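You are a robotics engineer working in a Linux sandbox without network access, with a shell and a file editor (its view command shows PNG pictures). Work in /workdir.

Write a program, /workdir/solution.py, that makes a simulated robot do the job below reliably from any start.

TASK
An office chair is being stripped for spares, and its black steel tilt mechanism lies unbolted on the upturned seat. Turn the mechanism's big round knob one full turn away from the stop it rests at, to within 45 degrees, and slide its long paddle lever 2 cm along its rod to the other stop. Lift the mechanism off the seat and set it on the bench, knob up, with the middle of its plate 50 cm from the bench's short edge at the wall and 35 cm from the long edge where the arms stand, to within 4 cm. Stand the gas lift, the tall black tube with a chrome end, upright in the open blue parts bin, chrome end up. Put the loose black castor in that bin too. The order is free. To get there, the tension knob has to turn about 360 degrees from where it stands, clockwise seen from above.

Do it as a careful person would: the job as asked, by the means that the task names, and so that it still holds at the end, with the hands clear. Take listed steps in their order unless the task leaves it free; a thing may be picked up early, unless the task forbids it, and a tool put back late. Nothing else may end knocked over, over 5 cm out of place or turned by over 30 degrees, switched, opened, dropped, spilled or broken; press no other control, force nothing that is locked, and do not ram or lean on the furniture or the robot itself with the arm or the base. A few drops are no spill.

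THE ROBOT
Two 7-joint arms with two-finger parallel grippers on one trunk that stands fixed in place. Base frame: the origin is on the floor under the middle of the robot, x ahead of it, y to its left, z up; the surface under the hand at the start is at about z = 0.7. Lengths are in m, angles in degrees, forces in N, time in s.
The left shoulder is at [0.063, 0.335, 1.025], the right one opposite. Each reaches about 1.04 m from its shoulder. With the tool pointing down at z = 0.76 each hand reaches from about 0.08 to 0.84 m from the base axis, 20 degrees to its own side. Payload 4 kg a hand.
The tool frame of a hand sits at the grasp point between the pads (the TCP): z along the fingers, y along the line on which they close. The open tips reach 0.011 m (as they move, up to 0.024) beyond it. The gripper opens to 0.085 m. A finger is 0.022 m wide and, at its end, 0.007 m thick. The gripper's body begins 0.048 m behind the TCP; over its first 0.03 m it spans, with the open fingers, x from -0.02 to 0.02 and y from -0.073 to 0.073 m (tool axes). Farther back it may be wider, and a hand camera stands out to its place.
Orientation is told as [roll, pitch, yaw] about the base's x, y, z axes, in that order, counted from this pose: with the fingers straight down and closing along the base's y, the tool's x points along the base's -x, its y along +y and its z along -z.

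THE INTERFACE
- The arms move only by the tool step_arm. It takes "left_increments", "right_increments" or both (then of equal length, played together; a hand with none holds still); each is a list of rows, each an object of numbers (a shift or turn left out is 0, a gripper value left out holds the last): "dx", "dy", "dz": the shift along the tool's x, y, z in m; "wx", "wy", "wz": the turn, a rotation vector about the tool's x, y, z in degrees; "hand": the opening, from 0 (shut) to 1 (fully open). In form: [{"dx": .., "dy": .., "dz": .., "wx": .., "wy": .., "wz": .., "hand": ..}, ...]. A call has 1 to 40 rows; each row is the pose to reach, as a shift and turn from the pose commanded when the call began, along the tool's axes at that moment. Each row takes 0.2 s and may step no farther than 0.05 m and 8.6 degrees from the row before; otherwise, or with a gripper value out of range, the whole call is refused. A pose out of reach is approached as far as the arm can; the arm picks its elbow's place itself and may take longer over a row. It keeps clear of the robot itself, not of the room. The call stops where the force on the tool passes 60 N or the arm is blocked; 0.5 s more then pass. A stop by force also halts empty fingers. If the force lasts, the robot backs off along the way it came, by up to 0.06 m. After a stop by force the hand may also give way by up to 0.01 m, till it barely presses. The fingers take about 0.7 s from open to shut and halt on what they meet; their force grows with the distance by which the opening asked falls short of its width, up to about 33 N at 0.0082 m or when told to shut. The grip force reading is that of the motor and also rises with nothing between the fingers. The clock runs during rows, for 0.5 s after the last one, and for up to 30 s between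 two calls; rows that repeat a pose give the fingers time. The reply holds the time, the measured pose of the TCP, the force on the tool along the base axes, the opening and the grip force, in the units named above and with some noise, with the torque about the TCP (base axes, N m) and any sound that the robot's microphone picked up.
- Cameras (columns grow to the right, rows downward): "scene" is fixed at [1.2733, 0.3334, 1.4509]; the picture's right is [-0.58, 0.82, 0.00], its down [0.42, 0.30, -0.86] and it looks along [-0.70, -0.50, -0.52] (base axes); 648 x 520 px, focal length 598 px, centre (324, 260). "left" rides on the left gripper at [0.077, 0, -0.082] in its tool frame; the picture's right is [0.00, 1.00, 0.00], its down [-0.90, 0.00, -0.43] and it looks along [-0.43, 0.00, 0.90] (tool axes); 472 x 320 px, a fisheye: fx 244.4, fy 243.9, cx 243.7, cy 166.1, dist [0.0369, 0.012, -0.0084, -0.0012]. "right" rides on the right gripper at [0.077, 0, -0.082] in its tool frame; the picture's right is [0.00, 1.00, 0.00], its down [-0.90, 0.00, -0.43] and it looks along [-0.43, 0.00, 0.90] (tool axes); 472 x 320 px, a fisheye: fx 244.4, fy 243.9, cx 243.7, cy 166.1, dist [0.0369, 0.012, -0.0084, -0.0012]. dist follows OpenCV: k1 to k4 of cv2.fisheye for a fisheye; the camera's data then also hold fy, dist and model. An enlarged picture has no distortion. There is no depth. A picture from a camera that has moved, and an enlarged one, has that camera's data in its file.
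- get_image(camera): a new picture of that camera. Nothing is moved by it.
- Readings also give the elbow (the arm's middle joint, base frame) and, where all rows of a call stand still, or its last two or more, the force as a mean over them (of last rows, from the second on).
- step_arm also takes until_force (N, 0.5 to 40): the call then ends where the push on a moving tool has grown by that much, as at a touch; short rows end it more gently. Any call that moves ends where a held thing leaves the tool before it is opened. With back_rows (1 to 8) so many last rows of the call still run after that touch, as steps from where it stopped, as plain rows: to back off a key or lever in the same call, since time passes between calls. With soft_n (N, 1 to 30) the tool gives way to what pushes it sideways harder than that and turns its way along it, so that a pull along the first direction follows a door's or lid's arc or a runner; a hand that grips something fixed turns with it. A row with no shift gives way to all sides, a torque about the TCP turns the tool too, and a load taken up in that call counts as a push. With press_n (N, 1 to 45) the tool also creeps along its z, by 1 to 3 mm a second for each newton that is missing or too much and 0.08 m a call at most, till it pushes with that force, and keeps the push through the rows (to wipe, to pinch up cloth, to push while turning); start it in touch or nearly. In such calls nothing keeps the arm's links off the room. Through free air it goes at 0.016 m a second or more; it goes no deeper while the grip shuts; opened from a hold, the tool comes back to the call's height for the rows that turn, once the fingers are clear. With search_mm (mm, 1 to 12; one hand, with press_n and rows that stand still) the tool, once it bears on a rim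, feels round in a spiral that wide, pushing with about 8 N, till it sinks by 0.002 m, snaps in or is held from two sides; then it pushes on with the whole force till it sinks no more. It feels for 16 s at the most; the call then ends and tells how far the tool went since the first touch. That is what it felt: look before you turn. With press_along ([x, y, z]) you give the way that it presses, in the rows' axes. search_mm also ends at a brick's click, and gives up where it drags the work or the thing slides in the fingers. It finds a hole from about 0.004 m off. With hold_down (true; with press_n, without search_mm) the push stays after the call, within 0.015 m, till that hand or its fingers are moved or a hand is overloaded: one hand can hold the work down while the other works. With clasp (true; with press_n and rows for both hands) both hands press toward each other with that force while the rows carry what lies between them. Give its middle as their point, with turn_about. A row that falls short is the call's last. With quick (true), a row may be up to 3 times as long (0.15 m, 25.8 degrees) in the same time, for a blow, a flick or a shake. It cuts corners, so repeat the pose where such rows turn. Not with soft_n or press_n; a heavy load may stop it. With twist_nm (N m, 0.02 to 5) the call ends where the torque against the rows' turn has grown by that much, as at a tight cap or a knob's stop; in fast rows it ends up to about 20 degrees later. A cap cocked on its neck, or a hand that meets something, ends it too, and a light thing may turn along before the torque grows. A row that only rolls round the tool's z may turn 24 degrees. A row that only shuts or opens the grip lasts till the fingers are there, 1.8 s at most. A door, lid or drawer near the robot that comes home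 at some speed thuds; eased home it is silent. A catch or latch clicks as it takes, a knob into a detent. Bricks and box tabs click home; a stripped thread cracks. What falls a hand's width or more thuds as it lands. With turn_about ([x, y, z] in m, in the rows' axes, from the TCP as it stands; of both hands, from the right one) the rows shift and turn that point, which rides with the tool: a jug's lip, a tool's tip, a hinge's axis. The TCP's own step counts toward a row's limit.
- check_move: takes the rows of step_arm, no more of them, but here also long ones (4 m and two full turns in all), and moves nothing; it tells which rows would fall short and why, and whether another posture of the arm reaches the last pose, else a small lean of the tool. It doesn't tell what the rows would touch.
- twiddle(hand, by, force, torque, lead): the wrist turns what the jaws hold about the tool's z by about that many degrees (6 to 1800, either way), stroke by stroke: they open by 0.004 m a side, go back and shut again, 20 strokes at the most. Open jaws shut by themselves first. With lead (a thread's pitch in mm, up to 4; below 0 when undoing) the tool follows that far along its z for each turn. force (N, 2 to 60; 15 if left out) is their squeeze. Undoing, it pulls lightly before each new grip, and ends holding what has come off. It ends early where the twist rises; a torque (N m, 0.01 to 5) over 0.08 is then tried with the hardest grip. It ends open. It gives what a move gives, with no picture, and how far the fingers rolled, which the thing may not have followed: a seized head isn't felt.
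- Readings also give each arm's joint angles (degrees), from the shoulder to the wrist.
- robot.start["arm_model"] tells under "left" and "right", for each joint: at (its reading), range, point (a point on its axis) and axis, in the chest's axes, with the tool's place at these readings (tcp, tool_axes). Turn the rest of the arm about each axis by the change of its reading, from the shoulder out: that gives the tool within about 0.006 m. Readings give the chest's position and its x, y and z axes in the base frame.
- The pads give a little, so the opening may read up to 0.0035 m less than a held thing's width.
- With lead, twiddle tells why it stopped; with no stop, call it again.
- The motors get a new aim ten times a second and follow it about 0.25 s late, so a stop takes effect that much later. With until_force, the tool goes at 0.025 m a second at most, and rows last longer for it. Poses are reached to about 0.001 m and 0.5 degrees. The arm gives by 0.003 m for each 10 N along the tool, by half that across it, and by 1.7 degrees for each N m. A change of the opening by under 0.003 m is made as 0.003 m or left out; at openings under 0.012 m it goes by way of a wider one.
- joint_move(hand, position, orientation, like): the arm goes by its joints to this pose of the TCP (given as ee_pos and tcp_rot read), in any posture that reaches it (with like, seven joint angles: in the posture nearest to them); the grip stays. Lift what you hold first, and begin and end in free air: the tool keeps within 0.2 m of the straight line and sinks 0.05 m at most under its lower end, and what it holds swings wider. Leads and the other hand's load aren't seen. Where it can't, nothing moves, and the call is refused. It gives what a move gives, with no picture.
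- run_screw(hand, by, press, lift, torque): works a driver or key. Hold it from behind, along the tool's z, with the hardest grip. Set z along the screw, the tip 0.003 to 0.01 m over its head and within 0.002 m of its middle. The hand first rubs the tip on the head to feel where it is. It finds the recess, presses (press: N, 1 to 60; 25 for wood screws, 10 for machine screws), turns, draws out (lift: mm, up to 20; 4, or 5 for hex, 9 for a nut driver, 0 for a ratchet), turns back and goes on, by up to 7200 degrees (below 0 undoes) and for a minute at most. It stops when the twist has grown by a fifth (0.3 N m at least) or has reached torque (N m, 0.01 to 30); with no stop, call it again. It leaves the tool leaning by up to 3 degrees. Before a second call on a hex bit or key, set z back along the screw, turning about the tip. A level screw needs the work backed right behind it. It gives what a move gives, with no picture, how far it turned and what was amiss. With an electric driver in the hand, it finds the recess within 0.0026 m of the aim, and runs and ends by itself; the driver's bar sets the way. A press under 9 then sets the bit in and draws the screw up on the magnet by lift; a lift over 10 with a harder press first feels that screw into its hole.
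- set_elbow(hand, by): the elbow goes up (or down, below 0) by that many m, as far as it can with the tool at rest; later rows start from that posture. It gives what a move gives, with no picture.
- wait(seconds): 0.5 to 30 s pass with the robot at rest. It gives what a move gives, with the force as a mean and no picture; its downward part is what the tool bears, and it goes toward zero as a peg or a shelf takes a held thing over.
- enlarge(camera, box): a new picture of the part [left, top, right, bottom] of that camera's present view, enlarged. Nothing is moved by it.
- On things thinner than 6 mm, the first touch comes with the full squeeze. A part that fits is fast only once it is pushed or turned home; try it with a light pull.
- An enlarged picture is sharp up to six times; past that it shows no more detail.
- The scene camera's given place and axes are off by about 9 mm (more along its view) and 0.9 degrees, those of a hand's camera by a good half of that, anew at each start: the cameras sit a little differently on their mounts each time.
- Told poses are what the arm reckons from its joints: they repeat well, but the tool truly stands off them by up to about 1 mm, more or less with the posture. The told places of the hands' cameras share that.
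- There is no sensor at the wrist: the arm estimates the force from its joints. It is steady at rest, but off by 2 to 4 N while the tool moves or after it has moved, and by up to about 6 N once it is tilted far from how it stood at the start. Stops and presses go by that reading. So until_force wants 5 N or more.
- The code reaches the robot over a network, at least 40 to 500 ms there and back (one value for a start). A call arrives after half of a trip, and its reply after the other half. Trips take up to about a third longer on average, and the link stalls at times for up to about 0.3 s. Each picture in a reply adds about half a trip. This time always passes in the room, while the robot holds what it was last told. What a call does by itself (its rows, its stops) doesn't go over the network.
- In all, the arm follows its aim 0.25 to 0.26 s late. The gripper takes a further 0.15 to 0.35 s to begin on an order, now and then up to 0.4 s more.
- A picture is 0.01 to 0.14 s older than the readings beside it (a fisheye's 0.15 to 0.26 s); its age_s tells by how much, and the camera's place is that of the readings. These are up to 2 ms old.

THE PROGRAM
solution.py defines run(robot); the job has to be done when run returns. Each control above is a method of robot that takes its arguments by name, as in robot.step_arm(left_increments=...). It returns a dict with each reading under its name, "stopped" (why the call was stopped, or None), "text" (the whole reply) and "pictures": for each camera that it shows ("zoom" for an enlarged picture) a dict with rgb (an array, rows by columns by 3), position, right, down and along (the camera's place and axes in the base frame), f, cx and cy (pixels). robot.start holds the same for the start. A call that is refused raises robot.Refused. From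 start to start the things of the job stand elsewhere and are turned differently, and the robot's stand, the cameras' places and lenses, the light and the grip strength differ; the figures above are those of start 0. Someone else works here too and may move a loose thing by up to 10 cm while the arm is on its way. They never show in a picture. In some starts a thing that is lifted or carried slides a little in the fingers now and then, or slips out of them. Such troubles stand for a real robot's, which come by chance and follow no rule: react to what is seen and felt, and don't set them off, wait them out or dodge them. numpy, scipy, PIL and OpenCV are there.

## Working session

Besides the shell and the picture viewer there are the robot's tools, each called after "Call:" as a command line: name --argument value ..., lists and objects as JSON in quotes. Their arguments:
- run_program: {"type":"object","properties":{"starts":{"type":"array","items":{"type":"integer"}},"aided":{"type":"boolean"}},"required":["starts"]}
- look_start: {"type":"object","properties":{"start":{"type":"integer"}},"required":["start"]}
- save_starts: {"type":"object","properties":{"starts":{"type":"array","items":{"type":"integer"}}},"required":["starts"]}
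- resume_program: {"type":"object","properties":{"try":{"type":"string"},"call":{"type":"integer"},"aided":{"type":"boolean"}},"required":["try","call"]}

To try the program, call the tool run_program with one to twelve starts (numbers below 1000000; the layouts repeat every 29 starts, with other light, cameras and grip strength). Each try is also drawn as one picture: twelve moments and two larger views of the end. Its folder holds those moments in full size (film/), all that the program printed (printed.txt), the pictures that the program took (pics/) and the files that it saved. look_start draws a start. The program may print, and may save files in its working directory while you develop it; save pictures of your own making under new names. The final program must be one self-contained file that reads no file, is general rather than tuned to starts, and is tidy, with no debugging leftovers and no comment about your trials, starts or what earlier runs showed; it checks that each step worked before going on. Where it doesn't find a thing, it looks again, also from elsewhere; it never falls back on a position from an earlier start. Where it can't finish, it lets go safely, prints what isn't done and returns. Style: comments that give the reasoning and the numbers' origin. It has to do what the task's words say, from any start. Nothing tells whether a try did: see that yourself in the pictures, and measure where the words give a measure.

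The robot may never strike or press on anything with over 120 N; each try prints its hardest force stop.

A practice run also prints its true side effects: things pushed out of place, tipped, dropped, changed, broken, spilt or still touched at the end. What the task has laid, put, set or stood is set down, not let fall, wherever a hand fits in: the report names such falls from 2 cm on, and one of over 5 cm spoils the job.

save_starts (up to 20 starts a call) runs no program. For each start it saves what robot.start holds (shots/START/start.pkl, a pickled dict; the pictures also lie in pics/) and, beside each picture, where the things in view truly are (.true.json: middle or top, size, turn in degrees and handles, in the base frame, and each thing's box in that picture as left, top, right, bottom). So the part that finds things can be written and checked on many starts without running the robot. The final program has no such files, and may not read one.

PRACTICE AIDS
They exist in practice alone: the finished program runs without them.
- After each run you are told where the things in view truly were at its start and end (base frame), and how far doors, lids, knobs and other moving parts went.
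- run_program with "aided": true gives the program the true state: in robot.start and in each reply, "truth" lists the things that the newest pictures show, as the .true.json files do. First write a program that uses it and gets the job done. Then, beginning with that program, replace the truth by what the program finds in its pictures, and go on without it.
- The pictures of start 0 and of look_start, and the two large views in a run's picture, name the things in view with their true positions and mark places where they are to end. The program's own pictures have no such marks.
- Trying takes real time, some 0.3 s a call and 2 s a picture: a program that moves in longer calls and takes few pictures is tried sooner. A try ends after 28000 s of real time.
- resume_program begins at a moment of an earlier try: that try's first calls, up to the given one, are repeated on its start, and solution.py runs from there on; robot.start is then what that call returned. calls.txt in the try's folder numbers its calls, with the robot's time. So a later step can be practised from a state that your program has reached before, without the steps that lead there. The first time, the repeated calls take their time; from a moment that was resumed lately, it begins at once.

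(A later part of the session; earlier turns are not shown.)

```bash
cd /workdir; cat parts/p1_geom.py parts/p2_parts.py parts/p3_arm.py
```

```text
"""Strip an office chair for spares with two arms.

Order of work: castor into the bin, tilt mechanism onto the bench, lever, knob, gas lift into
the bin.  The gas lift goes last because, once it stands in the bin, it is in the way of the
hand that brings the castor and of the arm that swings the mechanism across.

Lengths are in m, angles in degrees, forces in N; places are in the robot's base frame.
"""
from collections import namedtuple
from contextlib import suppress
from functools import cache, partial
from itertools import product, zip_longest

import cv2
import numpy as np
from scipy import ndimage, optimize
from scipy.spatial import ConvexHull, distance
from scipy.spatial.transform import Rotation


class Trouble(Exception):
    """A step did not work; the caller looks again and has another go."""


class Refusal(Trouble):
    """The robot would not make a move; nothing has moved."""


class NoWay(Trouble):
    """A step can't be planned as things stand; after another step it may be."""


# ------------------------------------------------------------------------------- geometry

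UP = np.array([0.0, 0.0, 1.0])
TOOL_AT_ZERO = np.diag([-1.0, 1.0, -1.0])      # the tool's axes at roll = pitch = yaw = 0


def plane_turn(angle, i, j):
    """Rotation matrices (any leading shape) that turn axis i toward axis j."""
    a = np.radians(np.asarray(angle, float))
    R = np.zeros(a.shape + (3, 3)) + np.eye(3)
    R[..., i, i] = R[..., j, j] = np.cos(a)
    R[..., j, i] = np.sin(a)
    R[..., i, j] = -np.sin(a)
    return R


def rot_z(angle):
    return plane_turn(angle, 0, 1)


def rot_y(angle):
    return plane_turn(angle, 2, 0)


def wrap(angle, period=360.0):
    return (angle + period / 2) % period - period / 2


def bearing(v):
    v = np.asarray(v)
    return np.degrees(np.arctan2(v[..., 1], v[..., 0]))


def toward(angle):
    return rot_z(angle)[..., 0]


def unit(v):
    return v / np.linalg.norm(v, axis=-1, keepdims=True)


def apart(a, b):
    """Distance between two places, seen from above."""
    return np.hypot(a[0] - b[0], a[1] - b[1])


def at_height(p, z):
    return np.array([p[0], p[1], z])


def aim(heading, tilt=0.0):
    """Tool axes with the fingers leaning `tilt` from straight down toward `heading`.

    The jaws close level and across the heading; the camera is on the heading's side, which is
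    on top when the tool leans.
    """
    return rot_z(heading) @ rot_y(-tilt) @ rot_z(180) @ TOOL_AT_ZERO


class Pose(namedtuple("Pose", "p R")):
    """A place with axes."""

    def __call__(self, local):
        return np.asarray(local, float) @ self.R.T + self.p

    def local(self, points):
        return (np.asarray(points, float) - self.p) @ self.R

    def then(self, other):
        """The pose that is `other` in this one's axes."""
        return Pose(self(other.p), self.R @ other.R)

    def inverse(self):
        return Pose(-self.p @ self.R, self.R.T)

    def shifted(self, by):
        return Pose(self.p + by, self.R)

    def nudged(self, step):
        """Shifted by step[:3] and turned by the rotation vector step[3:] (base axes, rad)."""
        return Pose(self.p + step[:3], Rotation.from_rotvec(step[3:]).as_matrix() @ self.R)

    @property
    def yaw(self):
        return wrap(bearing(self.R[:, 1]) - 90)

    @property
    def tilt(self):
        return np.degrees(np.arccos(np.clip(self.R[2, 2], -1, 1)))

    @property
    def is_level(self):
        return self.tilt < 1


def level(p, yaw=0.0):
    return Pose(np.asarray(p, float), rot_z(yaw))


def tipped(pivot, direction, angle):
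    """The pose that leans by `angle` about a point, the side toward `direction` going down."""
    R = rot_z(direction) @ rot_y(angle) @ rot_z(-direction)
    return Pose(pivot - R @ pivot, R)


def outside(excess):
    """The distance from a box, given by how much each of its bounds is passed; below 0 inside."""
    return np.linalg.norm(np.maximum(excess, 0), axis=-1) + np.minimum(excess.max(-1), 0)


class Block(namedtuple("Block", "pose half top")):
    """An obstacle: an upright box of half-sizes `half` that reaches up to the height `top`."""

    def distance(self, points):
        aside = np.abs(self.pose.local(points)[..., :2]) - self.half
        return outside(np.concatenate([aside, points[..., 2:] - self.top], axis=-1))


# ------------------------------------------------------------------------------- the parts

BENCH = 0.70                # height of the bench top

# Each part has its own axes, with the origin under its middle and z up.
#   balls:  x, y, z, radius; they cover what may hit something while the part is carried
#   blocks: x, y, half x, half y, top; they cover it where it stands
#   pivot:  fallen aslant, it is righted about the point of its base this far downhill
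Part = namedtuple("Part", "name weight centre balls blocks pivot", defaults=(0.0,))

# The mechanism's y points from its socket to its knob; its lever sticks out toward -x.
KNOB = np.array([0.0, 0.055, 0.064])
PADDLE, PADDLE_YAW = np.array([-0.232, -0.043, 0.019]), 27.5
LEVER_TRAVEL = 0.02
MECHANISM = Part(
    "tilt mechanism", 14.0, np.array([-0.015, 0.005, 0.018]),
    np.array([[x, y, 0.0, 0.012] for x in (-0.08, 0, 0.08) for y in (-0.113, -0.04, 0.04, 0.113)]
             + [[x, y, 0.02, 0.02] for x, y in ((-0.13, -0.02), (-0.18, -0.025), (-0.22, -0.04), (-0.26, -0.053))]),
    [(0, 0, 0.087, 0.12, 0.004), (0, 0, 0.04, 0.09, 0.035), (0, 0.055, 0.028, 0.028, 0.085),
     (0, -0.037, 0.018, 0.018, 0.066), (-0.16, -0.04, 0.125, 0.03, 0.028)],
    pivot=-0.125)

# The bin's x points to its low front.  From some sides that looks much like its back with the
# lip, so both ends are given the room that the back needs.
BIN_FLOOR, BIN_RIM = 0.005, 0.125
BIN = Part("bin", 0.0, np.zeros(3), np.zeros((0, 4)),
           [(0, 0.072, 0.1175, 0.003, BIN_RIM), (0, -0.072, 0.1175, 0.003, BIN_RIM),
            (0.1115, 0, 0.006, 0.075, BIN_RIM), (-0.1115, 0, 0.006, 0.075, BIN_RIM)])

# The castor lies on the side of a wheel, with the axle on z and the stem along x.
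CASTOR_TOP = 0.054
CASTOR = Part("castor", 1.0, np.array([0.005, 0.0, 0.027]),
              np.array([[0.002, -0.002, 0.027, 0.033], [0.026, -0.022, 0.027, 0.011], [0.05, -0.022, 0.027, 0.007]]),
              [(0.002, -0.002, 0.031, 0.031, CASTOR_TOP), (0.04, -0.022, 0.016, 0.008, 0.036)])

# A light touch topples the gas lift or presses its valve: its blocks are 0.01 m oversize.
GAS_LIFT = Part("gas lift", 10.0, np.array([0.0, 0.0, 0.15]),
                np.array([[0, 0, z, 0.025] for z in np.linspace(0.015, 0.335, 9)]),
                [(0, 0, 0.034, 0.034, 0.226), (0, 0, 0.023, 0.023, 0.361)], pivot=0.025)
PARTS = (BIN, GAS_LIFT, CASTOR, MECHANISM)      # those that may hide others come first


def blocks_of(part, pose):
    frame, blocks = level([0, 0, 0], pose.yaw), []
    for x, y, half_x, half_y, top in part.blocks:
        corners = frame.local(pose(list(product((x - half_x, x + half_x), (y - half_y, y + half_y), (0, top)))))
        low, high = corners.min(0), corners.max(0)
        blocks.append(Block(frame.then(level((low + high) / 2)), (high - low)[:2] / 2, high[2]))
    return blocks


def righting(part, pose):
    """Poses, some 7 degrees apart, from a part's own to a level one.

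    The gas lift is raised on its foot; the mechanism is raised by its low edge, since its high
    one lies on something.
    """
    if pose.is_level:
        return [pose]
    direction = bearing(pose.R[:, 2])
    pivot = pose.p + part.pivot * (rot_z(direction) @ rot_y(pose.tilt))[:, 0]
    return [tipped(pivot, direction, -angle).then(pose) for angle in np.linspace(0, pose.tilt, int(pose.tilt / 7) + 2)]


# ------------------------------------------------------------------------------- the arms

UPPER_ARM, FOREARM, HAND = 0.4208, 0.3143, 0.3095     # joint 2 - joint 4 - joint 6 - TCP (arm_model)
JOINT_SIGNS = {"left": np.array([-1, 1, 1, 1, 1, 1, 1]), "right": np.array([1, 1, -1, 1, -1, 1, -1])}
FULL_OPENING = 0.085

# The arm's own masses (kg) and where they sit: shares of the upper arm, of the forearm and of
# the hand.  They are the data sheet's for this make of arm and gripper.
LINK_MASSES = np.array([[1.164, 0.24, 0, 0], [1.164, 0.78, 0, 0], [0.93, 1, 0.24, 0],
                        [0.678, 1, 0.87, 0], [0.678, 1, 1, 0.15], [0.5, 1, 1, 0.44],
                        [1.1, 1, 1, 0.69]])
# Joint 2 is rated 39 N m, of which these masses and a load may take 36 before it stalls.  The
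# 4 kg payload therefore holds near the body only: at arm's length 1.4 kg is all it bears.
SHOULDER_STALL = 36.2

# Balls (x, y, z, radius in tool axes) that cover wrist, gripper, fingers and cameras.
HAND_BALLS = np.array([[0, 0, -0.31, 0.06], [0, 0, -0.25, 0.05], [0, 0, -0.19, 0.045],
                       [0, 0, -0.145, 0.043], [0, 0, -0.1, 0.042], [0, 0, -0.07, 0.023],
                       [0.045, 0, -0.15, 0.035], [0.081, 0, -0.092, 0.021],
                       [0, 0.053, -0.07, 0.02], [0, -0.053, -0.07, 0.02],
                       [0, 0.052, -0.03, 0.016], [0, -0.052, -0.03, 0.016],
                       [0, 0.045, 0.0, 0.013], [0, -0.045, 0.0, 0.013]])
# Balls along upper arm and forearm (shares of each, radius); the elbow's two housings lie side by side.
LINK_RADIUS = 0.052
LINK_BALLS = np.array([[s, 0, LINK_RADIUS] for s in np.linspace(0.15, 0.76, 6)]
                      + [[0.88, 0, 0.062], [1, 0, 0.072], [1, 0.15, 0.062]]
                      + [[1, s, LINK_RADIUS] for s in np.linspace(0.33, 0.85, 4)])
LEAST_ROOM = 0.01           # arm poses and found places are each good to some 5 mm

Load = namedtuple("Load", "weight centre balls")       # what a hand carries, in tool axes
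Route = namedtuple("Route", "poses postures cost")     # cost: that of its most strained posture
NO_LOAD = Load(0.0, np.zeros(3), np.zeros((0, 4)))


class Link:
    """The connection to the robot; it keeps the newest readings."""

    def __init__(self, robot):
        self.robot = robot
        self.readings = dict(robot.start)

    def call(self, control, **arguments):
        try:
            reply = getattr(self.robot, control)(**arguments)
        except self.robot.Refused as refusal:
            raise Refusal(f"{control} was refused: {refusal}") from refusal
        self.readings.update(reply)
        return reply


class Arm:
    """One arm: its readings, its moves and a model to plan its postures with.

    `obstacles` is a function that gives the Blocks to keep clear of.
    """

    def __init__(self, link, side, obstacles):
        self.link, self.side, self.obstacles = link, side, obstacles
        model = link.readings["arm_model"][side]
        first, second = np.array(model["point"][:2]) + link.readings["chest position"]
        self.shoulder = at_height(first, second[2])
        self.limits = np.array(model["range"]) + [6, -6]      # spare for the model's error
        self.signs = JOINT_SIGNS[side]
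        self.other = None
        self.target = self.pose         # rows count from the commanded pose, not the measured
        self.load = NO_LOAD
        self.dice = np.random.default_rng(0)

    def reading(self, name):
        return np.array(self.link.readings[f"{self.side}_{name}"], float)

    @property
    def pose(self):
        turn = Rotation.from_euler("xyz", self.reading("tcp_rot"), degrees=True)
        return Pose(self.reading("ee_pos"), turn.as_matrix() @ TOOL_AT_ZERO)

    @property
    def joints(self):
        return self.reading("joint angles")

    @property
    def opening(self):
        return float(self.reading("grip_width"))

    @property
    def is_empty(self):
        """Whether jaws told to shut hold nothing, or no more than a stem or a button."""
        return self.opening < 0.015

    # -- the model: a ball joint at shoulder and wrist (true to about 0.012 m at the elbow)

    def chain(self, q):
        """Upper arm, forearm and hand as vectors (n, 3, 3), and the tool's axes, for joints q."""
        a = (np.atleast_2d(q) * self.signs).T
        upper = rot_z(a[0]) @ rot_y(a[1])
        fore = upper @ rot_z(a[2]) @ rot_y(a[3])
        tool = fore @ rot_z(a[4]) @ rot_y(a[5]) @ rot_z(a[6] + 180)
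        return np.stack([UPPER_ARM * upper[..., 2], FOREARM * fore[..., 2], HAND * tool[..., 2]], 1), tool

    def postures(self, pose):
        """All joint angles that give this pose, with the elbow swung round in steps of 7.5."""
        span = pose.p - HAND * pose.R[:, 2] - self.shoulder
        length = np.linalg.norm(span)
        if not 0.25 < length < UPPER_ARM + FOREARM - 0.008:
            return np.zeros((0, 7))
        axis = span / length
        along = (UPPER_ARM ** 2 - FOREARM ** 2 + length ** 2) / (2 * length)
        above = unit(UP - axis[2] * axis)
        swing = np.radians(np.arange(-120, 121, 7.5))[:, None]
        elbow = along * axis + np.sqrt(UPPER_ARM ** 2 - along ** 2) * (
            np.cos(swing) * above + np.sin(swing) * np.cross(above, axis))
        frame, angles = np.eye(3), []
        for direction in (unit(elbow), unit(span - elbow), pose.R[:, 2] + 0 * elbow):
            seen = (direction[:, None] @ frame)[:, 0]
            angles += [bearing(seen), np.degrees(np.arccos(np.clip(seen[:, 2], -1, 1)))]
            frame = frame @ rot_z(angles[-2]) @ rot_y(angles[-1])
        q = np.stack(angles + [bearing(-pose.R[:, 0] @ frame)], 1)
        # The wrist can also bend the other way, with the joints beside it turned half round.
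        q = np.vstack([q, q * [1, 1, 1, 1, 1, -1, 1] + [0, 0, 0, 0, 180, 0, 180]])
        q = wrap(q * self.signs)
        return q[((q > self.limits[:, 0]) & (q < self.limits[:, 1])).all(1)]

    def balls(self, q, load):
        """Centres (n, k, 3) and radii (k) of the balls that cover the arm and its load."""
        links, tool = self.chain(q)
        hand = np.vstack([HAND_BALLS, load.balls])
        tips = links.sum(1)[:, None] + hand[:, :3] @ tool.transpose(0, 2, 1)
        centres = self.shoulder + np.concatenate([LINK_BALLS[:, :2] @ links[:, :2], tips], 1)
        return centres, np.r_[LINK_BALLS[:, 2], hand[:, 3]]

    def room(self, q, load):
        """The least gap between arm or load and the obstacles, the other arm or its own upper part."""
        centres, radii = self.balls(q, load)
        gap = np.min([block.distance(centres) for block in self.obstacles()], 0)
        others, other_radii = self.other.balls(self.other.joints, self.other.load)
        between = distance.cdist(centres.reshape(-1, 3), others[0]) - other_radii
        # The robot refuses moves that bring its own parts close, hence 0.03 m more between them.
        gap = np.minimum(gap, between.min(1).reshape(gap.shape) - 0.03)
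        column = Block(level(self.shoulder), np.zeros(2), self.shoulder[2]).distance(centres[:, 10:])
        upper = np.linalg.norm(centres[:, 10:] - centres[:, 2:3], axis=-1)
        gap[:, 10:] = np.minimum(gap[:, 10:], np.minimum(column, upper) - LINK_RADIUS - 0.03)
        return (gap - radii).min(1)

    def shoulder_torque(self, q, load):
        """Gravity's torque on joint 2.  It falls when the elbow swings sideways, since only the
        reach in the upper arm's own direction counts; joint 3 takes the rest."""
        links, tool = self.chain(q)
        moment = 9.81 * (LINK_MASSES[:, 0] @ LINK_MASSES[:, 1:]) @ links
        moment = moment + load.weight * (links.sum(1) + tool @ load.centre)
        return np.abs((moment * toward(np.atleast_2d(q)[:, 0] * self.signs[0])).sum(1))

    def strain(self, q, load):
        """How bad each posture is: near obstacles, heavy on joint 2 or low at the elbow."""
        if not len(q):
            return np.zeros(0)
        room, torque = self.room(q, load), self.shoulder_torque(q, load)
        elbow = self.chain(q)[0][:, 0, 2]
        cost = (np.maximum(0.06 - room, 0) / 0.02) ** 2 + np.maximum(torque - 32, 0) ** 2 + 3 * (UPPER_ARM - elbow)
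        return np.where((room > LEAST_ROOM) & (torque < SHOULDER_STALL + 1), cost, np.inf)

    def remoteness(self, q):
        return (((q - self.joints) / 90) ** 2).sum(-1)

    def least_strain(self, pose, load):
        return self.strain(self.postures(pose), load).min(initial=np.inf)

    def jumps(self, first, last):
        """The joints' changes; with the wrist nearly straight, joints 5 and 7 undo each other."""
        jump = (last - first) * self.signs
        bend = np.radians(np.maximum(np.abs(first[..., 5]), np.abs(last[..., 5])))
        jump[..., 6] += jump[..., 4] * np.cos(bend)
        jump[..., 4] *= np.sqrt(np.maximum(np.sin(bend), 0.2))
        return np.abs(jump)

    def route(self, poses, loads, first=None):
        """The best Route through closely spaced poses, or None; `first` is a posture to lead on from."""
        stages = [] if first is None else [(first[None], [0.0], None)]
        total = np.zeros(1)
        for pose, load in zip(poses, loads):
            q = self.postures(pose)
            strain = self.strain(q, load)
            q, strain = q[np.isfinite(strain)], strain[np.isfinite(strain)]
            cost, origin = strain, None
            if len(q) and stages:
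                jump = self.jumps(stages[-1][0], q[:, None])
                ways = total + np.where(jump.max(-1) < 45, ((jump / 25) ** 2).sum(-1), np.inf)
                origin, cost = ways.argmin(1), cost + ways.min(1)
            elif len(q):
                cost = cost + self.remoteness(q)
            if not np.isfinite(cost).any():
                return None
            stages.append((q, strain, origin))
            total = cost
        index, postures, worst = total.argmin(), [], 0.0
        for q, strain, origin in reversed(stages):
            postures.append(q[index])
            worst = max(worst, strain[index])
            index = None if origin is None else origin[index]
        return Route(poses, postures[::-1][-len(poses):], worst)

    def clear_between(self, first, last):
        """For pairs of postures: whether the arm is free while all joints run evenly between."""
        first, last = np.broadcast_arrays(np.atleast_2d(first), np.atleast_2d(last))
        share = np.linspace(0, 1, 17)[:, None, None]
        q = (first + share * (last - first)).reshape(-1, 7)
        room = self.room(q, self.load).reshape(17, -1)
        tool = self.chain(q)[0].sum(1).reshape(17, -1, 3)
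        # Past 0.2 m of stray or 0.05 m of sag joint_move would pick some other way, unchecked.
        stray = np.linalg.norm(tool - tool[0] - share * (tool[-1] - tool[0]), axis=-1).max(0)
        sag = np.minimum(tool[0, :, 2], tool[-1, :, 2]) - tool[..., 2].min(0)
        wanted = np.minimum(0.03, np.minimum(room[0], room[-1]) - 0.003)
        # It also refuses to run a joint other than the last by more than half a turn.
        return (room.min(0) > wanted) & (stray < 0.15) & (sag < 0.035) & (np.abs(last - first)[:, :6].max(1) < 170)

    # -- moves

    def finish(self, reply, target):
        """Note what is commanded now; True if the move ran to its end."""
        reached = not reply["stopped"] and np.linalg.norm(self.pose.p - target.p) < 0.025
        self.target = target if reached else self.pose
        return reached

    def swing(self, pose, q):
        """Go by the joints to a pose, in the posture q."""
        angles = Rotation.from_matrix(pose.R @ TOOL_AT_ZERO).as_euler("xyz", degrees=True)
        reply = self.link.call("joint_move", hand=self.side, position=pose.p.tolist(),
                               orientation=angles.tolist(), like=np.asarray(q).tolist())
        if not self.finish(reply, pose):
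            raise Trouble(f"the {self.side} arm stopped short: {reply['stopped']}")

    def roll_of(self, q):
        return q[6] * self.signs[6]

    def roll(self, angle):
        """Turn the last joint alone; above 0 is clockwise, looking along the fingers."""
        self.swing(Pose(self.target.p, self.target.R @ rot_z(angle)), self.joints + np.eye(7)[6] * self.signs * angle)

    def stray(self, first, last, postures):
        """How far a swing keeps from the tool poses of some postures, in units of what is allowed."""
        links, tool = self.chain(np.linspace(first, last, 41))
        wanted_links, wanted_tool = self.chain(np.array(postures))
        miss = np.linalg.norm(links.sum(1)[:, None] - wanted_links.sum(1), axis=-1) / 0.006
        lean = np.linalg.norm(tool[:, None] - wanted_tool, axis=-2).max(-1) / np.radians(3)
        return np.maximum(miss, lean).min(0).max()

    def hop(self, pose, q):
        """Swing to a pose close by, in so many pieces that the tool keeps to the straight line."""
        start, here = self.target, self.joints
        tips = self.chain(np.linspace(here, q, 3))[0].sum(1)
        pieces = int(np.ceil(np.sqrt(np.linalg.norm(tips[1] - (tips[0] + tips[2]) / 2) / 0.004)))
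        step = np.r_[pose.p - start.p, Rotation.from_matrix(pose.R @ start.R.T).as_rotvec()]
        for share in np.arange(1, pieces) / pieces:
            self.swing(start.nudged(share * step), here + share * (q - here))
        self.swing(pose, q)

    def follow(self, poses, postures, width=0.0):
        """Go along a route in as few swings as keep the tool within 0.006 m and 3 degrees of it.

        width: what the jaws read while they have a good hold of their load.
        """
        done = -1
        while done < len(poses) - 1:
            here, reach = (self.joints if done < 0 else postures[done]), done + 1
            for last in range(done + 2, len(poses)):
                q = np.linspace(here, postures[last], 21)
                worst = self.shoulder_torque(np.array(postures[done + 1:last + 1]), self.load).max()
                if (self.stray(here, postures[last], postures[done + 1:last]) > 1
                        or self.room(q, self.load._replace(balls=NO_LOAD.balls)).min() < LEAST_ROOM
                        or self.shoulder_torque(q[2:], self.load).max() > max(worst, SHOULDER_STALL - 2)):
                    break
                reach = last
            (self.hop if reach == done + 1 else self.swing)(poses[reach], postures[reach])
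            # Pads give some 0.002 m more when only their edges still hold a part.
            if self.opening < width - 0.001:
                raise Trouble(f"what the {self.side} hand holds is sliding out")
            done = reach

    def close_in(self, poses, postures):
        """Go along a route in short hops, feeling after each whether the fingers have met something.

        Rows would not do here: with the wrist nearly straight they throw the elbow about.
        """
        free = self.reading("contact_force")
        for pose, q in zip(poses, postures):
            self.hop(pose, q)
            if np.linalg.norm(self.reading("contact_force") - free) > 15:
                raise Trouble(f"the {self.side} hand met something on its way in")

    def easiest(self, pose, count):
        """The few postures for a pose that are least strained and nearest to the present one."""
        q = self.postures(pose)
        cost = self.strain(q, self.load) + self.remoteness(q)
        return q[[i for i in np.argsort(cost)[:count] if np.isfinite(cost[i])]]

    def travel(self, pose, posture=None):
        """Go through free air to a pose: directly, or else by way of one or two other postures."""
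        goals = self.easiest(pose, 8) if posture is None else np.atleast_2d(posture)
        if not len(goals):
            raise Trouble(f"the {self.side} arm has no free posture for {pose.p.round(2)}")
        for q in goals[self.clear_between(self.joints, goals)]:
            with suppress(Refusal):
                return self.swing(pose, q)
        for _ in range(5):
            with suppress(Refusal, NoWay):
                for q in self.detour(self.joints, goals[0]):
                    links, tool = self.chain(q)
                    self.swing(Pose(self.shoulder + links[0].sum(0), tool[0]), q)
                return self.swing(pose, goals[0])
        raise Trouble(f"the {self.side} arm finds no way to {pose.p.round(2)}")

    def detour(self, first, last):
        """Postures, drawn at random round the direct way, through which the way is free."""
        def length(a, b):
            return np.linalg.norm((a - b) * [2, 2, 1.5, 1.5, 1, 1, 0.5], axis=-1)

        for spread in (12, 25, 40):
            q = first + self.dice.random((700, 1)) * (last - first) + self.dice.normal(0, spread, (700, 7))
            q = q[((q > self.limits[:, 0]) & (q < self.limits[:, 1])).all(1)]
            q = q[self.room(q, self.load) > 0.045]
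            q = q[np.argsort(length(first, q) + length(q, last))[:150]]
            if not len(q):
                continue
            out, home = self.clear_between(first, q), self.clear_between(q, last)
            if (out & home).any():
                return [q[(out & home).argmax()]]
            pairs = np.array(list(product(q[out], q[home]))).reshape(-1, 2, 7)
            pairs = pairs[np.argsort(length(pairs[:, 0], pairs[:, 1]))[:250]]
            free = pairs[self.clear_between(pairs[:, 0], pairs[:, 1])] if len(pairs) else pairs
            if len(free):
                return min(free, key=lambda pair: length(first, pair[0]) + length(*pair) + length(pair[1], last))
        raise NoWay

    def line(self, pose, step=0.03, turn=6.0, **options):
        """Go straight to a pose, by so much a row; False if the move was stopped."""
        while True:
            start = self.target
            whole = np.r_[start.local(pose.p), Rotation.from_matrix(start.R.T @ pose.R).as_rotvec(degrees=True)]
            count = max(1, int(np.ceil(max(np.linalg.norm(whole[:3]) / step, np.linalg.norm(whole[3:]) / turn))))
            rows = np.outer(np.arange(1, min(count, 40) + 1) / count, whole)      # 40 rows a call
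            reply = self.link.call("step_arm", **options, **{
                f"{self.side}_increments": [dict(zip(("dx", "dy", "dz", "wx", "wy", "wz"), row))
                                            for row in rows.tolist()]})
            end = Pose(start(rows[-1, :3]), start.R @ Rotation.from_rotvec(rows[-1, 3:], degrees=True).as_matrix())
            if not self.finish(reply, end):
                return False
            if count <= 40:
                return True

    def go(self, pose, **options):
        """Like line, for a move that nothing should stop."""
        if not self.line(pose, **options):
            raise Trouble(f"the {self.side} arm stopped short: {self.link.readings['stopped']}")

    def grip(self, opening):
        rows = [{"hand": min(1.0, opening / FULL_OPENING)}]
        self.finish(self.link.call("step_arm", **{f"{self.side}_increments": rows}), self.target)
```

```bash
cd /workdir; cat parts/p5_job.py
```

```text
# ------------------------------------------------------------------------------- the job

GOAL = [0.35, -0.50, 0.0]    # for the mechanism, from the bench's corner: the task's two measures
HOVER = 0.11                # from here the camera sees the part and the fingers are clear of it
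WAY_IN = 4                  # poses from the hover to the grasp
CLEARANCE = 0.03            # under a carried part
LANDING = 0.02              # the last stretch down is made by feel
ALMOST = 0.01 * UP          # ... so that a hand need only be clear this far above its place
TRIES = 6                   # for each step
FLOOR_TOP = 3.0             # a height for blocks that nothing may pass over

# The robot's own stand: the beam that carries the arms and the post on it.
STAND = [Block(level([0, 0, 0]), np.array([0.18, 0.46]), 0.745),
         Block(level([-0.035, 0, 0]), np.array([0.03, 0.03]), FLOOR_TOP)]

# Where the hands go to look: ahead, aside, above the bench, turned inward.  At the first, where
# they also park, the two cameras take in the whole bench.
LOOKOUTS = [(0.36, 0.285, 0.52, 0), (0.55, 0.35, 0.46, 50), (0.45, 0.17, 0.46, -35)]

# hold: the tool's pose in the part's axes; width: what the jaws then read; cost: how unwelcome;
# leans: the part's poses, in its level axes, from standing level to the way that it is carried.
Grasp = namedtuple("Grasp", "hold width cost leans", defaults=([level([0, 0, 0])],))
# landing: from how high above its pose the part is lowered by feel.
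Place = namedtuple("Place", "pose landing cost")
Plan = namedtuple("Plan", "arm grasp route place")


def hover_over(tool):
    """Up and back from a grasp, so that the open fingers leave the part cleanly."""
    return tool.shifted(HOVER * unit(UP - tool.R[:, 2]))


def way_in(tool):
    return [Pose(p, tool.R) for p in np.linspace(hover_over(tool).p, tool.p, WAY_IN)]


def as_load(part, hold, bulk=True):
    balls = np.c_[hold.local(part.balls[:, :3]), part.balls[:, 3]] if bulk else NO_LOAD.balls
    return Load(part.weight, hold.local(part.centre), balls)


class Job:
    def __init__(self, robot):
        self.link = Link(robot)
        self.arms = [Arm(self.link, side, self.obstacles) for side in ("left", "right")]
        self.left, self.right = self.arms
        self.left.other, self.right.other = self.right, self.left
        self.eyes = Eyes(self.link, self.arms)
        self.where = self.eyes.where
        self.fixed = STAND + [Block(level([0, 0, 0]), np.array([2.0, 2.0]), BENCH)]
        self.goal = None
        self.in_hand = None         # the part being worked on is no obstacle
        self.at_work = None         # (arm, grasp), from the hover before a grasp to that after it
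        self.castor_in_bin = None   # its pose in the bin's axes, once it has been put there
        self.knob_turned, self.knob_was_held = 0.0, False

    # -- knowing the bench

    def obstacles(self, but=None):
        return self.fixed + [block for part in PARTS
                             if part.name in self.where and part is not self.in_hand and part is not but
                             for block in blocks_of(part, self.where[part.name])]

    def at(self, part):
        if part.name not in self.where:
            raise Trouble(f"the {part.name} is nowhere to be seen")
        return self.where[part.name]

    def resting(self, part):
        return righting(part, self.at(part))[-1]

    def park(self, arm, lookout=LOOKOUTS[0]):
        ahead, aside, above, inward = lookout
        side = np.sign(arm.shoulder[1])
        pose = Pose(np.array([ahead, side * aside, BENCH + above]), rot_z(-side * inward) @ TOOL_AT_ZERO)
        if np.linalg.norm(arm.target.p - pose.p) > 0.005:
            arm.travel(pose)

    def find(self, part, views):
        """Find a part anew.  A castor that the bin's walls hide is taken to lie as it was put."""
        if part is CASTOR and self.castor_in_bin and BIN.name in self.where:
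            self.where[part.name] = self.at(BIN).then(self.castor_in_bin)
            self.eyes.find(part, views)
            return True
        return self.eyes.find(part, views)

    def survey(self):
        """Find all parts anew, from more lookouts if need be; the first time, the bench too."""
        felt, missing, corner = self.where.get(MECHANISM.name), PARTS, None
        for lookout in LOOKOUTS:
            for arm in self.arms:
                try:
                    self.park(arm, lookout)
                except Trouble as trouble:      # that hand looks from where it is
                    print(trouble)
            views = self.eyes.views(self.arms)
            missing = [part for part in missing if not self.find(part, views)]
            if self.goal is None:
                corner = corner or self.eyes.bench_corner(views[self.left])
            if not missing and (corner or self.goal is not None):
                break
        for part in missing:
            self.where.pop(part.name, None)
        if corner:
            self.learn_bench(corner, views.values())
        if self.knob_was_held and MECHANISM not in missing:
            # The knob went with the hand; what the plate has turned beyond that counts as well.
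            self.knob_turned = max(0.0, self.knob_turned + wrap(self.at(MECHANISM).yaw - felt.yaw))
        self.knob_was_held = False

    def learn_bench(self, corner, views):
        """Note wall, clutter and goal.  Seen aslant the corner may be 0.02 m off, hence a look from above it."""
        wall = Block(level(corner([0, 1.0, 0]), corner.yaw), np.array([2.0, 1.0]), FLOOR_TOP)
        self.fixed += [wall, self.eyes.clutter(views, corner)]
        self.goal = corner(GOAL)
        self.left.travel(Pose(corner([0.06, -0.2, 0.33]), rot_z(60) @ TOOL_AT_ZERO))
        closer = self.eyes.bench_corner(self.eyes.views([self.left])[self.left], near=corner)
        self.goal = (closer or corner)(GOAL)
        self.park(self.left)

    def has_moved(self, part, arm):
        """Whether the parked hand sees a part elsewhere.  From afar it may seem 0.015 m off, so
        the known pose is kept unless it is 0.02 m."""
        before = self.at(part)
        self.eyes.find(part, self.eyes.views([arm]))
        if not moved(before, self.at(part), shift=0.02):
            self.where[part.name] = before
        return self.at(part) is not before

    def stands(self, part):
        """Whether a part stands level.  One that fell into its place has yet to be set down properly."""
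        return part.name in self.where and self.at(part).is_level and part.name not in self.eyes.dropped

    def in_bin(self, part):
        return (self.stands(part) and self.stands(BIN)
                and (np.abs(self.at(BIN).local(self.at(part).p)[:2]) < [0.11, 0.07]).all())

    def gaps(self, centres, radii, but=None):
        """For each set of balls (n, k, 3): the least gap to what stands on the bench."""
        return np.min([(block.distance(np.asarray(centres)) - radii).min(-1)
                       for block in self.obstacles(but) if block.top > BENCH], 0)

    def part_gaps(self, part, poses):
        return self.gaps([pose(part.balls[:, :3]) for pose in poses], part.balls[:, 3], but=part)

    # -- planning a carry

    def carry_route(self, arm, part, grasp, place, first, bound):
        """The Route that takes a part to just above a Place, if it costs less than `bound`.

        The way runs up, round the shoulder and down, as low as it can: the lower, the less harm
        is done if the part slips.  Unless the part is held already, the way in comes before it.
        """
        hold, leans, goal = grasp.hold, grasp.leans, place.pose
        load, weight = as_load(part, hold), as_load(part, hold, bulk=False)
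        held = arm.load is not NO_LOAD
        if held:
            now = arm.target.then(hold.inverse())
            lead, raised, start = [arm.target], [], level(now.p, now.yaw)
        else:
            lead, raised, start = way_in(self.at(part).then(hold)), righting(part, self.at(part))[1:], self.resting(part)
        ends = np.array([start.p, goal.p]) - arm.shoulder
        reach, angle = np.hypot(ends[:, 0], ends[:, 1]), bearing(ends)
        sweep = angle[1] - angle[0]
        turn = sweep + wrap(goal.yaw - start.yaw - sweep)
        steps = int(max(apart(start.p, goal.p) / 0.035, abs(turn) / 10)) + 1
        low = goal.shifted(place.landing * UP)
        lowest = max(self.resting(part).p[2] + CLEARANCE, goal.p[2] + CLEARANCE, low.p[2])

        def column(pose, z):
            heights = np.linspace(pose.p[2], z, int(np.ceil(abs(z - pose.p[2]) / 0.035)) + 1)
            return [level(at_height(pose.p, height), pose.yaw) for height in heights[1:]]

        best = None
        for extra in np.arange(0, 0.17, 0.02):
            height, penalty = lowest + extra, 60 * extra
            if penalty >= (best.cost if best else bound):
                break
            across = [level(at_height(arm.shoulder + np.interp(s, [0, 1], reach) * toward(angle[0] + s * sweep),
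                                      height), start.yaw + s * turn) for s in np.linspace(0, 1, steps + 1)[1:]]
            # 0.015 m lower, for what the part may sag or slide in the fingers.
            if self.part_gaps(part, [pose.shifted(-0.015 * UP).then(leans[-1]) for pose in across]).min() < LEAST_ROOM:
                continue
            up = raised + [start.then(lean) for lean in leans[1:]]
            up += [pose.then(leans[-1]) for pose in column(start, height)]
            down = [pose.then(leans[-1]) for pose in column(across[-1], low.p[2])]
            down += [low.then(lean) for lean in leans[-2::-1]]
            by_feel = column(low, goal.p[2] + ALMOST[2])
            poses = up + [pose.then(leans[-1]) for pose in across] + down + by_feel
            loads = [weight] * len(lead + up) + [load] * len(across) + [weight] * len(down + by_feel)
            route = arm.route(lead + [pose.then(hold) for pose in poses], loads, first)
            if route and route.cost + penalty < (best.cost if best else bound):
                best = Route(route.poses[:-len(by_feel)], route.postures[:-len(by_feel)], route.cost + penalty)
        return best

    def plan_carry(self, part, places, picks, from_here):
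        """The best Plan among some picks (arm, grasp) and the Places that go with each hold.

        The strain at a way's two ends is quick to find and bounds its cost, so that only the
        promising ways need be worked out.
        """
        def strain(arm, grasp, pose):
            return arm.least_strain(pose.shifted(ALMOST).then(grasp.hold), as_load(part, grasp.hold, bulk=False))

        start = self.at(part)
        rated = [(0.0 if from_here else strain(arm, grasp, start), arm, grasp) for arm, grasp in picks]
        options = []
        for at_start, arm, grasp in sorted(rated, key=lambda pick: pick[0] + pick[2].cost)[:12]:
            for place in places(grasp.hold) if np.isfinite(at_start) else []:
                cost = place.cost + grasp.cost + abs(wrap(place.pose.yaw - start.yaw)) / 90
                options.append((cost + max(at_start, strain(arm, grasp, place.pose)), cost, arm, grasp, place))
        best, least = None, np.inf
        for count, (bound, cost, arm, grasp, place) in enumerate(sorted(options, key=lambda option: option[0])):
            if bound >= least or count > (25 if best else 150):
                break
            route = self.carry_route(arm, part, grasp, place, arm.joints if from_here else None, least - cost)
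            total = cost + route.cost + arm.remoteness(route.postures[0]) / 6 if route else np.inf
            if total < least:
                best, least = Plan(arm, grasp, route, place), total
        if best is None:
            raise NoWay(f"there is no free way to carry the {part.name}")
        return best

    def plan_reach(self, part, picks, from_here, dislike=lambda arm, q: 0.0):
        """The Plan for the easiest of some picks, for work on a part where it stands."""
        options = []
        for arm, grasp in picks:
            route = arm.route(way_in(self.at(part).then(grasp.hold)), [NO_LOAD] * WAY_IN,
                              arm.joints if from_here else None)
            if route:
                cost = grasp.cost + route.cost + arm.remoteness(route.postures[0]) + dislike(arm, route.postures[-1])
                options.append((cost, Plan(arm, grasp, route, None)))
        if not options:
            raise NoWay(f"no hand can get at the {part.name}")
        return min(options, key=lambda option: option[0])[1]

    # -- taking and putting

    def take(self, part, grasps, planner):
        """Bring a hand over a part, following it if someone moves it meanwhile, and grip it.

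        planner(picks, from_here) gives a Plan for the part as it is known; the last is returned.
        """
        for _ in range(4):
            self.in_hand = part
            arm, grasp, route, _ = planner([(arm, grasp) for arm in self.arms for grasp in grasps], False)
            self.in_hand = None
            self.park(arm.other)
            arm.travel(route.poses[0], route.postures[0])
            before = self.at(part)
            if not self.eyes.find(part, self.eyes.views([arm]), anywhere=False):
                raise Trouble(f"the {part.name} is no longer where it was")
            if not moved(before, self.at(part)):
                break
        else:
            raise Trouble(f"the {part.name} does not stay put")
        self.in_hand = part
        plan = planner([(arm, grasp)], True)
        self.at_work = arm, grasp
        arm.close_in(plan.route.poses[:WAY_IN], plan.route.postures[:WAY_IN])
        arm.grip(0.0)
        self.check_hold()
        return plan

    def holds(self):
        arm, grasp = self.at_work
        return abs(arm.opening - grasp.width) < 0.008

    def check_hold(self):
        if not self.holds():
            raise Trouble(f"the {self.in_hand.name} is not in the jaws (they read {self.at_work[0].opening:.3f} m)")

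    def let_go(self, arm):
        """Open and back away, first by a little only so that the fingers touch nothing beside."""
        arm.load = NO_LOAD
        arm.grip(arm.opening + 0.016)
        way_out = way_in(arm.target)[-2::-1]
        route = arm.route(way_out, [NO_LOAD] * len(way_out), arm.joints)
        if route:
            arm.follow(route.poses, route.postures)
        else:
            arm.go(way_out[-1], step=0.02)
        arm.grip(FULL_OPENING)
        self.in_hand = self.at_work = None

    def lower(self, arm, most):
        """Go down till something bears the load and 3 N more; how far that was, or None.

        Under 7 N the arm's own error in reckoning the force could end the move.
        """
        start = arm.target
        free = arm.line(start.shifted(-most * UP), step=0.004, until_force=max(arm.load.weight + 3, 7))
        return None if free else start.p[2] - arm.pose.p[2]

    def set_down(self, arm, place):
        """Lower the held part onto its place; if it meets something too soon, go back up and give False.

        A part that has slid in the fingers lands up to 0.02 m early; arm and pads give 0.02 m.
        """
        start = arm.target
        depth = self.lower(arm, place.landing + 0.025)
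        self.check_hold()
        if depth is None:
            raise Trouble(f"the {self.in_hand.name} met nothing to stand on")
        if depth < place.landing - 0.022:
            arm.go(start)
        return depth >= place.landing - 0.022

    def transfer(self, part, grasps, places, landmark=None):
        """Pick a part up and set it down at one of `places`, which may depend on a `landmark`."""
        taken = []

        def planner(picks, from_here):
            return self.plan_carry(part, lambda hold: [place for place in places(hold) if all(
                apart(place.pose.p, spot) > 0.015 for spot in taken)], picks, from_here)

        arm, grasp, route, place = self.take(part, grasps, planner)
        arm.load, width = as_load(part, grasp.hold), min(arm.opening, grasp.width)
        arm.follow(route.poses[WAY_IN:], route.postures[WAY_IN:], width)
        for _ in range(4):
            self.check_hold()
            # The parked hand has the better view; if the arm hides the landmark, feel has to do.
            if not (landmark and self.has_moved(landmark, arm.other)):
                if self.set_down(arm, place):
                    break
                taken.append(place.pose.p)
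            _, _, route, place = planner([(arm, grasp)], True)
            arm.follow(route.poses, route.postures, width)
        else:
            raise Trouble(f"the {part.name} finds no place to stand")
        self.note_release(arm, grasp, place.pose.p[2])
        self.eyes.dropped.discard(part.name)
        self.let_go(arm)

    def note_release(self, arm, grasp, support):
        felt = arm.pose.then(grasp.hold.inverse())
        self.where[self.in_hand.name] = level(at_height(felt.p, support), felt.yaw * (self.in_hand is not GAS_LIFT))

    def put_back(self, arm, grasp):
        """Return a part that may hang by its very top to where it stood, or else set it down on the spot."""
        part, now = self.in_hand, arm.target.then(grasp.hold.inverse())
        home = Place(self.resting(part), LANDING, 0.0)
        slid = grasp._replace(hold=Pose(at_height(grasp.hold.p, max(top for *_, top in part.blocks)), grasp.hold.R))
        try:
            if moved(now, home.pose, shift=0.02):
                route = self.plan_carry(part, lambda hold: [home], [(arm, slid)], True).route
                arm.follow(route.poses, route.postures)
        except Trouble as trouble:
            print(trouble)
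        if not arm.is_empty:
            self.lower(arm, arm.pose.p[2] - BENCH)

    def take_stock(self):
        """Free a hand that trouble has left at a part, then see how things stand."""
        for _ in range(3):
            try:
                if self.at_work:
                    arm, grasp = self.at_work
                    self.link.call("wait", seconds=1.0)     # jaws that have lost their part shut in 0.7 s
                    if arm.load is not NO_LOAD:
                        if not arm.is_empty:
                            self.put_back(arm, grasp)
                        self.note_release(arm, grasp, BENCH)
                        self.eyes.dropped.add(self.in_hand.name)
                    self.let_go(arm)
                self.in_hand = None
                return self.survey()
            except Trouble as trouble:
                print(trouble)

    # -- the steps

    def places_in_bin(self, part, wanted_gap, thrift):
        """Places on the bin's floor where part and hand have room; `thrift` draws them to its ends."""
        def places(hold):
            bin_pose = self.at(BIN)
            balls = np.vstack([part.balls, np.c_[hold(HAND_BALLS[:, :3]) + ALMOST, HAND_BALLS[:, 3]]])
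            spots = np.array([[x, y, BIN_FLOOR] for x in np.arange(-0.07, 0.071, 0.005)
                              for y in np.arange(-0.03, 0.031, 0.005)])
            rated = []
            for turn in np.arange(0, 360, 20):
                yaw = bin_pose.yaw + turn
                along = spots[:, :1] + part.balls[:, :3] @ rot_z(turn)[0]
                left_free = np.maximum((along - part.balls[:, 3]).min(1), -(along + part.balls[:, 3]).max(1))
                gaps = self.gaps(Pose(bin_pose(spots)[:, None], rot_z(yaw))(balls[:, :3]), balls[:, 3])
                costs = np.where(gaps > 0.006, (np.maximum(wanted_gap - gaps, 0) / 0.004) ** 2, np.inf)
                costs += thrift * (0.04 - left_free)
                for _ in range(3):      # some way apart, so that one is left if another proves blocked
                    best = costs.argmin()
                    if np.isfinite(costs[best]):
                        rated.append(Place(level(bin_pose(spots[best]), yaw), BIN_RIM, costs[best]))
                    costs[np.linalg.norm(spots - spots[best], axis=1) < 0.016] = np.inf
            return rated
        return places

    def bin_castor(self):
        self.castor_in_bin = None
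        # The wheel spins freely, so the castor rolls out of jaws that meet its hood aslant.  They
        # take the wheel alone, past the hood's two ends, or else wheel and hood along the stem.
        grasps = [Grasp(Pose(at_height(0.004 * toward(line + 90), CASTOR_TOP - 0.008), aim(line + side, tilt)),
                        0.06, cost + abs(tilt) / 14)
                  for line, cost in ((77, 0), (0, 3)) for side in (90, -90) for tilt in (0, 14, -14)]
        self.transfer(CASTOR, grasps, self.places_in_bin(CASTOR, 0.02, 100), BIN)
        self.castor_in_bin = self.at(BIN).inverse().then(self.at(CASTOR))

    def bin_gas_lift(self):
        # By the tube, just above the centre of mass, with a hand so flat that its camera clears
        # the chrome end; else by that end, with the palm off the valve's button on top of it.
        # The hand stops 0.004 m short of the axis, to give its palm more room.
        grasps = [Grasp(Pose(height * UP - 0.004 * toward(heading), aim(heading, tilt)), width, cost)
                  for heading in range(0, 360, 20)
                  for height, tilt, width, cost in ((0.19, 75, 0.049, 0), (0.285, 55, 0.027, 6), (0.315, 25, 0.027, 9))]
        self.transfer(GAS_LIFT, grasps, self.places_in_bin(GAS_LIFT, 0.032, 0), BIN)

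    def paddle_grasps(self):
        """The jaws take the paddle's two edges, with their tips 0.01 m under it."""
        spot = at_height(PADDLE - [self.eyes.slide, 0, 0], 0.03)
        return [Grasp(Pose(spot, aim(PADDLE_YAW - 5 + side, tilt)), 0.036, abs(tilt) / 10)
                for side in (0, 180) for tilt in (0, -25, 25)]

    def paddle_strain(self, pose):
        """How hard it would be to get at the paddle and pull it, with the mechanism at a pose."""
        if self.lever_slid():
            return 0.0
        self.in_hand, pull = MECHANISM, level([-LEVER_TRAVEL, 0, 0])
        strain = min(max(arm.least_strain(tool, NO_LOAD) for tool in (
            hover_over(pose.then(grasp.hold)), pose.then(grasp.hold), pose.then(pull).then(grasp.hold)))
            for arm in self.arms for grasp in self.paddle_grasps())
        self.in_hand = None
        return strain

    def places_for_mechanism(self):
        """Places at the goal and, for the heavy lift off the seat, also stops on the way to it."""
        places = []
        for yaw in range(-30, 91, 10):
            # The pull on the lever will draw the plate along by some 0.004 m.
            goal = level(self.goal + 0.004 * toward(yaw), yaw)
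            cost = self.paddle_strain(goal) / 4
            if np.isfinite(cost):
                places += [Place(goal.shifted([x, y, 0]), LANDING, cost + 150 * np.hypot(x, y))
                           for x, y in ((0, 0), (0, -0.012), (0.012, 0), (0, 0.012), (-0.012, 0))]
            if self.at(MECHANISM).p[2] > BENCH + 0.02:
                places += [Place(goal.shifted([x, y, 0]), LANDING, 8)
                           for x in (-0.08, -0.04, 0, 0.04, 0.08) for y in (-0.04, -0.08, -0.12, -0.16)]
        gaps = self.part_gaps(MECHANISM, [place.pose for place in places]) if places else []
        return [place._replace(cost=place.cost + (max(0.05 - gap, 0) / 0.015) ** 2)
                for place, gap in zip(places, gaps) if gap > 0.012]

    def mechanism_placed(self):
        """Of the 0.04 m allowed, 0.012 are left for the cameras' errors and 0.008 for the work on it."""
        if self.goal is None or not self.stands(MECHANISM):
            return False
        now = self.at(MECHANISM)
        return apart(now.p, self.goal) < (0.028 if self.lever_slid() else 0.02) and np.isfinite(self.paddle_strain(now))

    def move_mechanism(self):
        if self.goal is None:
            raise Trouble("the bench's corner at the wall is nowhere to be seen")
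        # The jaws take the knob along a line that passes (nearly) over the centre of mass, 17
        # degrees off the plate's long axis; otherwise the plate swings down about that line.
        # A flat hand keeps the arm's own weight nearer to the shoulder.
        turns = [(aim(heading + side, tilt), abs(heading + 14) / 2 + tilt / 50)
                 for heading in (-14, -9) for side in (0, 180) for tilt in (0, 30, 55, 65, 74, 80)]
        # The centre of mass lies 0.05 m beside the knob, a lever that a weak grip barely bears.
        # Carried with that end 20 degrees down, it hangs more nearly under the pads.
        leans = [tipped(np.array([-0.087, -0.12, 0]), -104, angle) for angle in (0, 7, 14, 20)]
        grasps = [Grasp(Pose(KNOB - 0.004 * R[:, 2], R), 0.057, cost, leans) for R, cost in turns]
        places = self.places_for_mechanism()
        self.transfer(MECHANISM, grasps, lambda hold: places)
        self.knob_was_held = True

    def lever_slid(self):
        return self.eyes.slide >= LEVER_TRAVEL

    def slide_lever(self):
        """Pull the paddle out, 0.006 m farther than it goes: arm and pads give that much at the stop."""
        arm = self.take(MECHANISM, self.paddle_grasps(), partial(self.plan_reach, MECHANISM)).arm
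        pull = (LEVER_TRAVEL - self.eyes.slide + 0.006) * toward(self.at(MECHANISM).yaw + 180)
        arm.go(arm.target.shifted(pull), step=0.003)
        self.check_hold()
        self.eyes.slide = LEVER_TRAVEL      # till the next look at the paddle says otherwise
        self.let_go(arm)

    def knob_done(self):
        return self.knob_turned > 345

    def turn_knob(self):
        """Turn by the last joint alone, half a turn at a time, so that the knob is not pushed aside."""
        grasps = [Grasp(Pose(KNOB + [0, 0, 0.008], aim(heading, 0)), 0.057, 0) for heading in range(0, 360, 30)]
        arm = self.take(MECHANISM, grasps, partial(
            self.plan_reach, MECHANISM, dislike=lambda arm, q: (arm.roll_of(q) + 90) ** 2 / 200)).arm
        self.knob_was_held = True
        while True:
            start = arm.roll_of(arm.joints)
            stroke = min(360 - self.knob_turned, 180, 160 - start)
            try:
                arm.roll(stroke)
            finally:
                self.knob_turned += arm.roll_of(arm.joints) - start
            self.check_hold()
            if self.knob_done():
                break
            arm.grip(FULL_OPENING)
            arm.roll(-max(stroke, min(360 - self.knob_turned, 180)))
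            arm.grip(0.0)
            self.check_hold()
        self.let_go(arm)


Step = namedtuple("Step", "words done do")


def run(robot):
    """Do the first step that isn't done, look at the result, and so on till none is left."""
    job = Job(robot)
    steps = [Step("put the castor in the bin", partial(job.in_bin, CASTOR), job.bin_castor),
             Step("set the tilt mechanism at its place on the bench", job.mechanism_placed, job.move_mechanism),
             Step("slide the lever to its other stop", job.lever_slid, job.slide_lever),
             Step("turn the knob by one turn", job.knob_done, job.turn_knob),
             Step("stand the gas lift in the bin", partial(job.in_bin, GAS_LIFT), job.bin_gas_lift)]
    tried, put_off = [], []
    while True:
        job.take_stock()
        undone = [step for step in steps if not step.done()]
        step = next((step for step in undone if tried.count(step) < TRIES and step not in put_off), None)
        if step is None:
            break
        tried.append(step)
        try:
            step.do()
            put_off = []
        except Trouble as trouble:
            print(f"Trying to {step.words}: {trouble}")
            # A new look may show a way, so a step is put off only from the second failure on.
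            put_off += [step] * (isinstance(trouble, NoWay) and tried.count(step) > 1)
    print("Not done: " + "; ".join(step.words for step in undone) if undone else "All done.")
```

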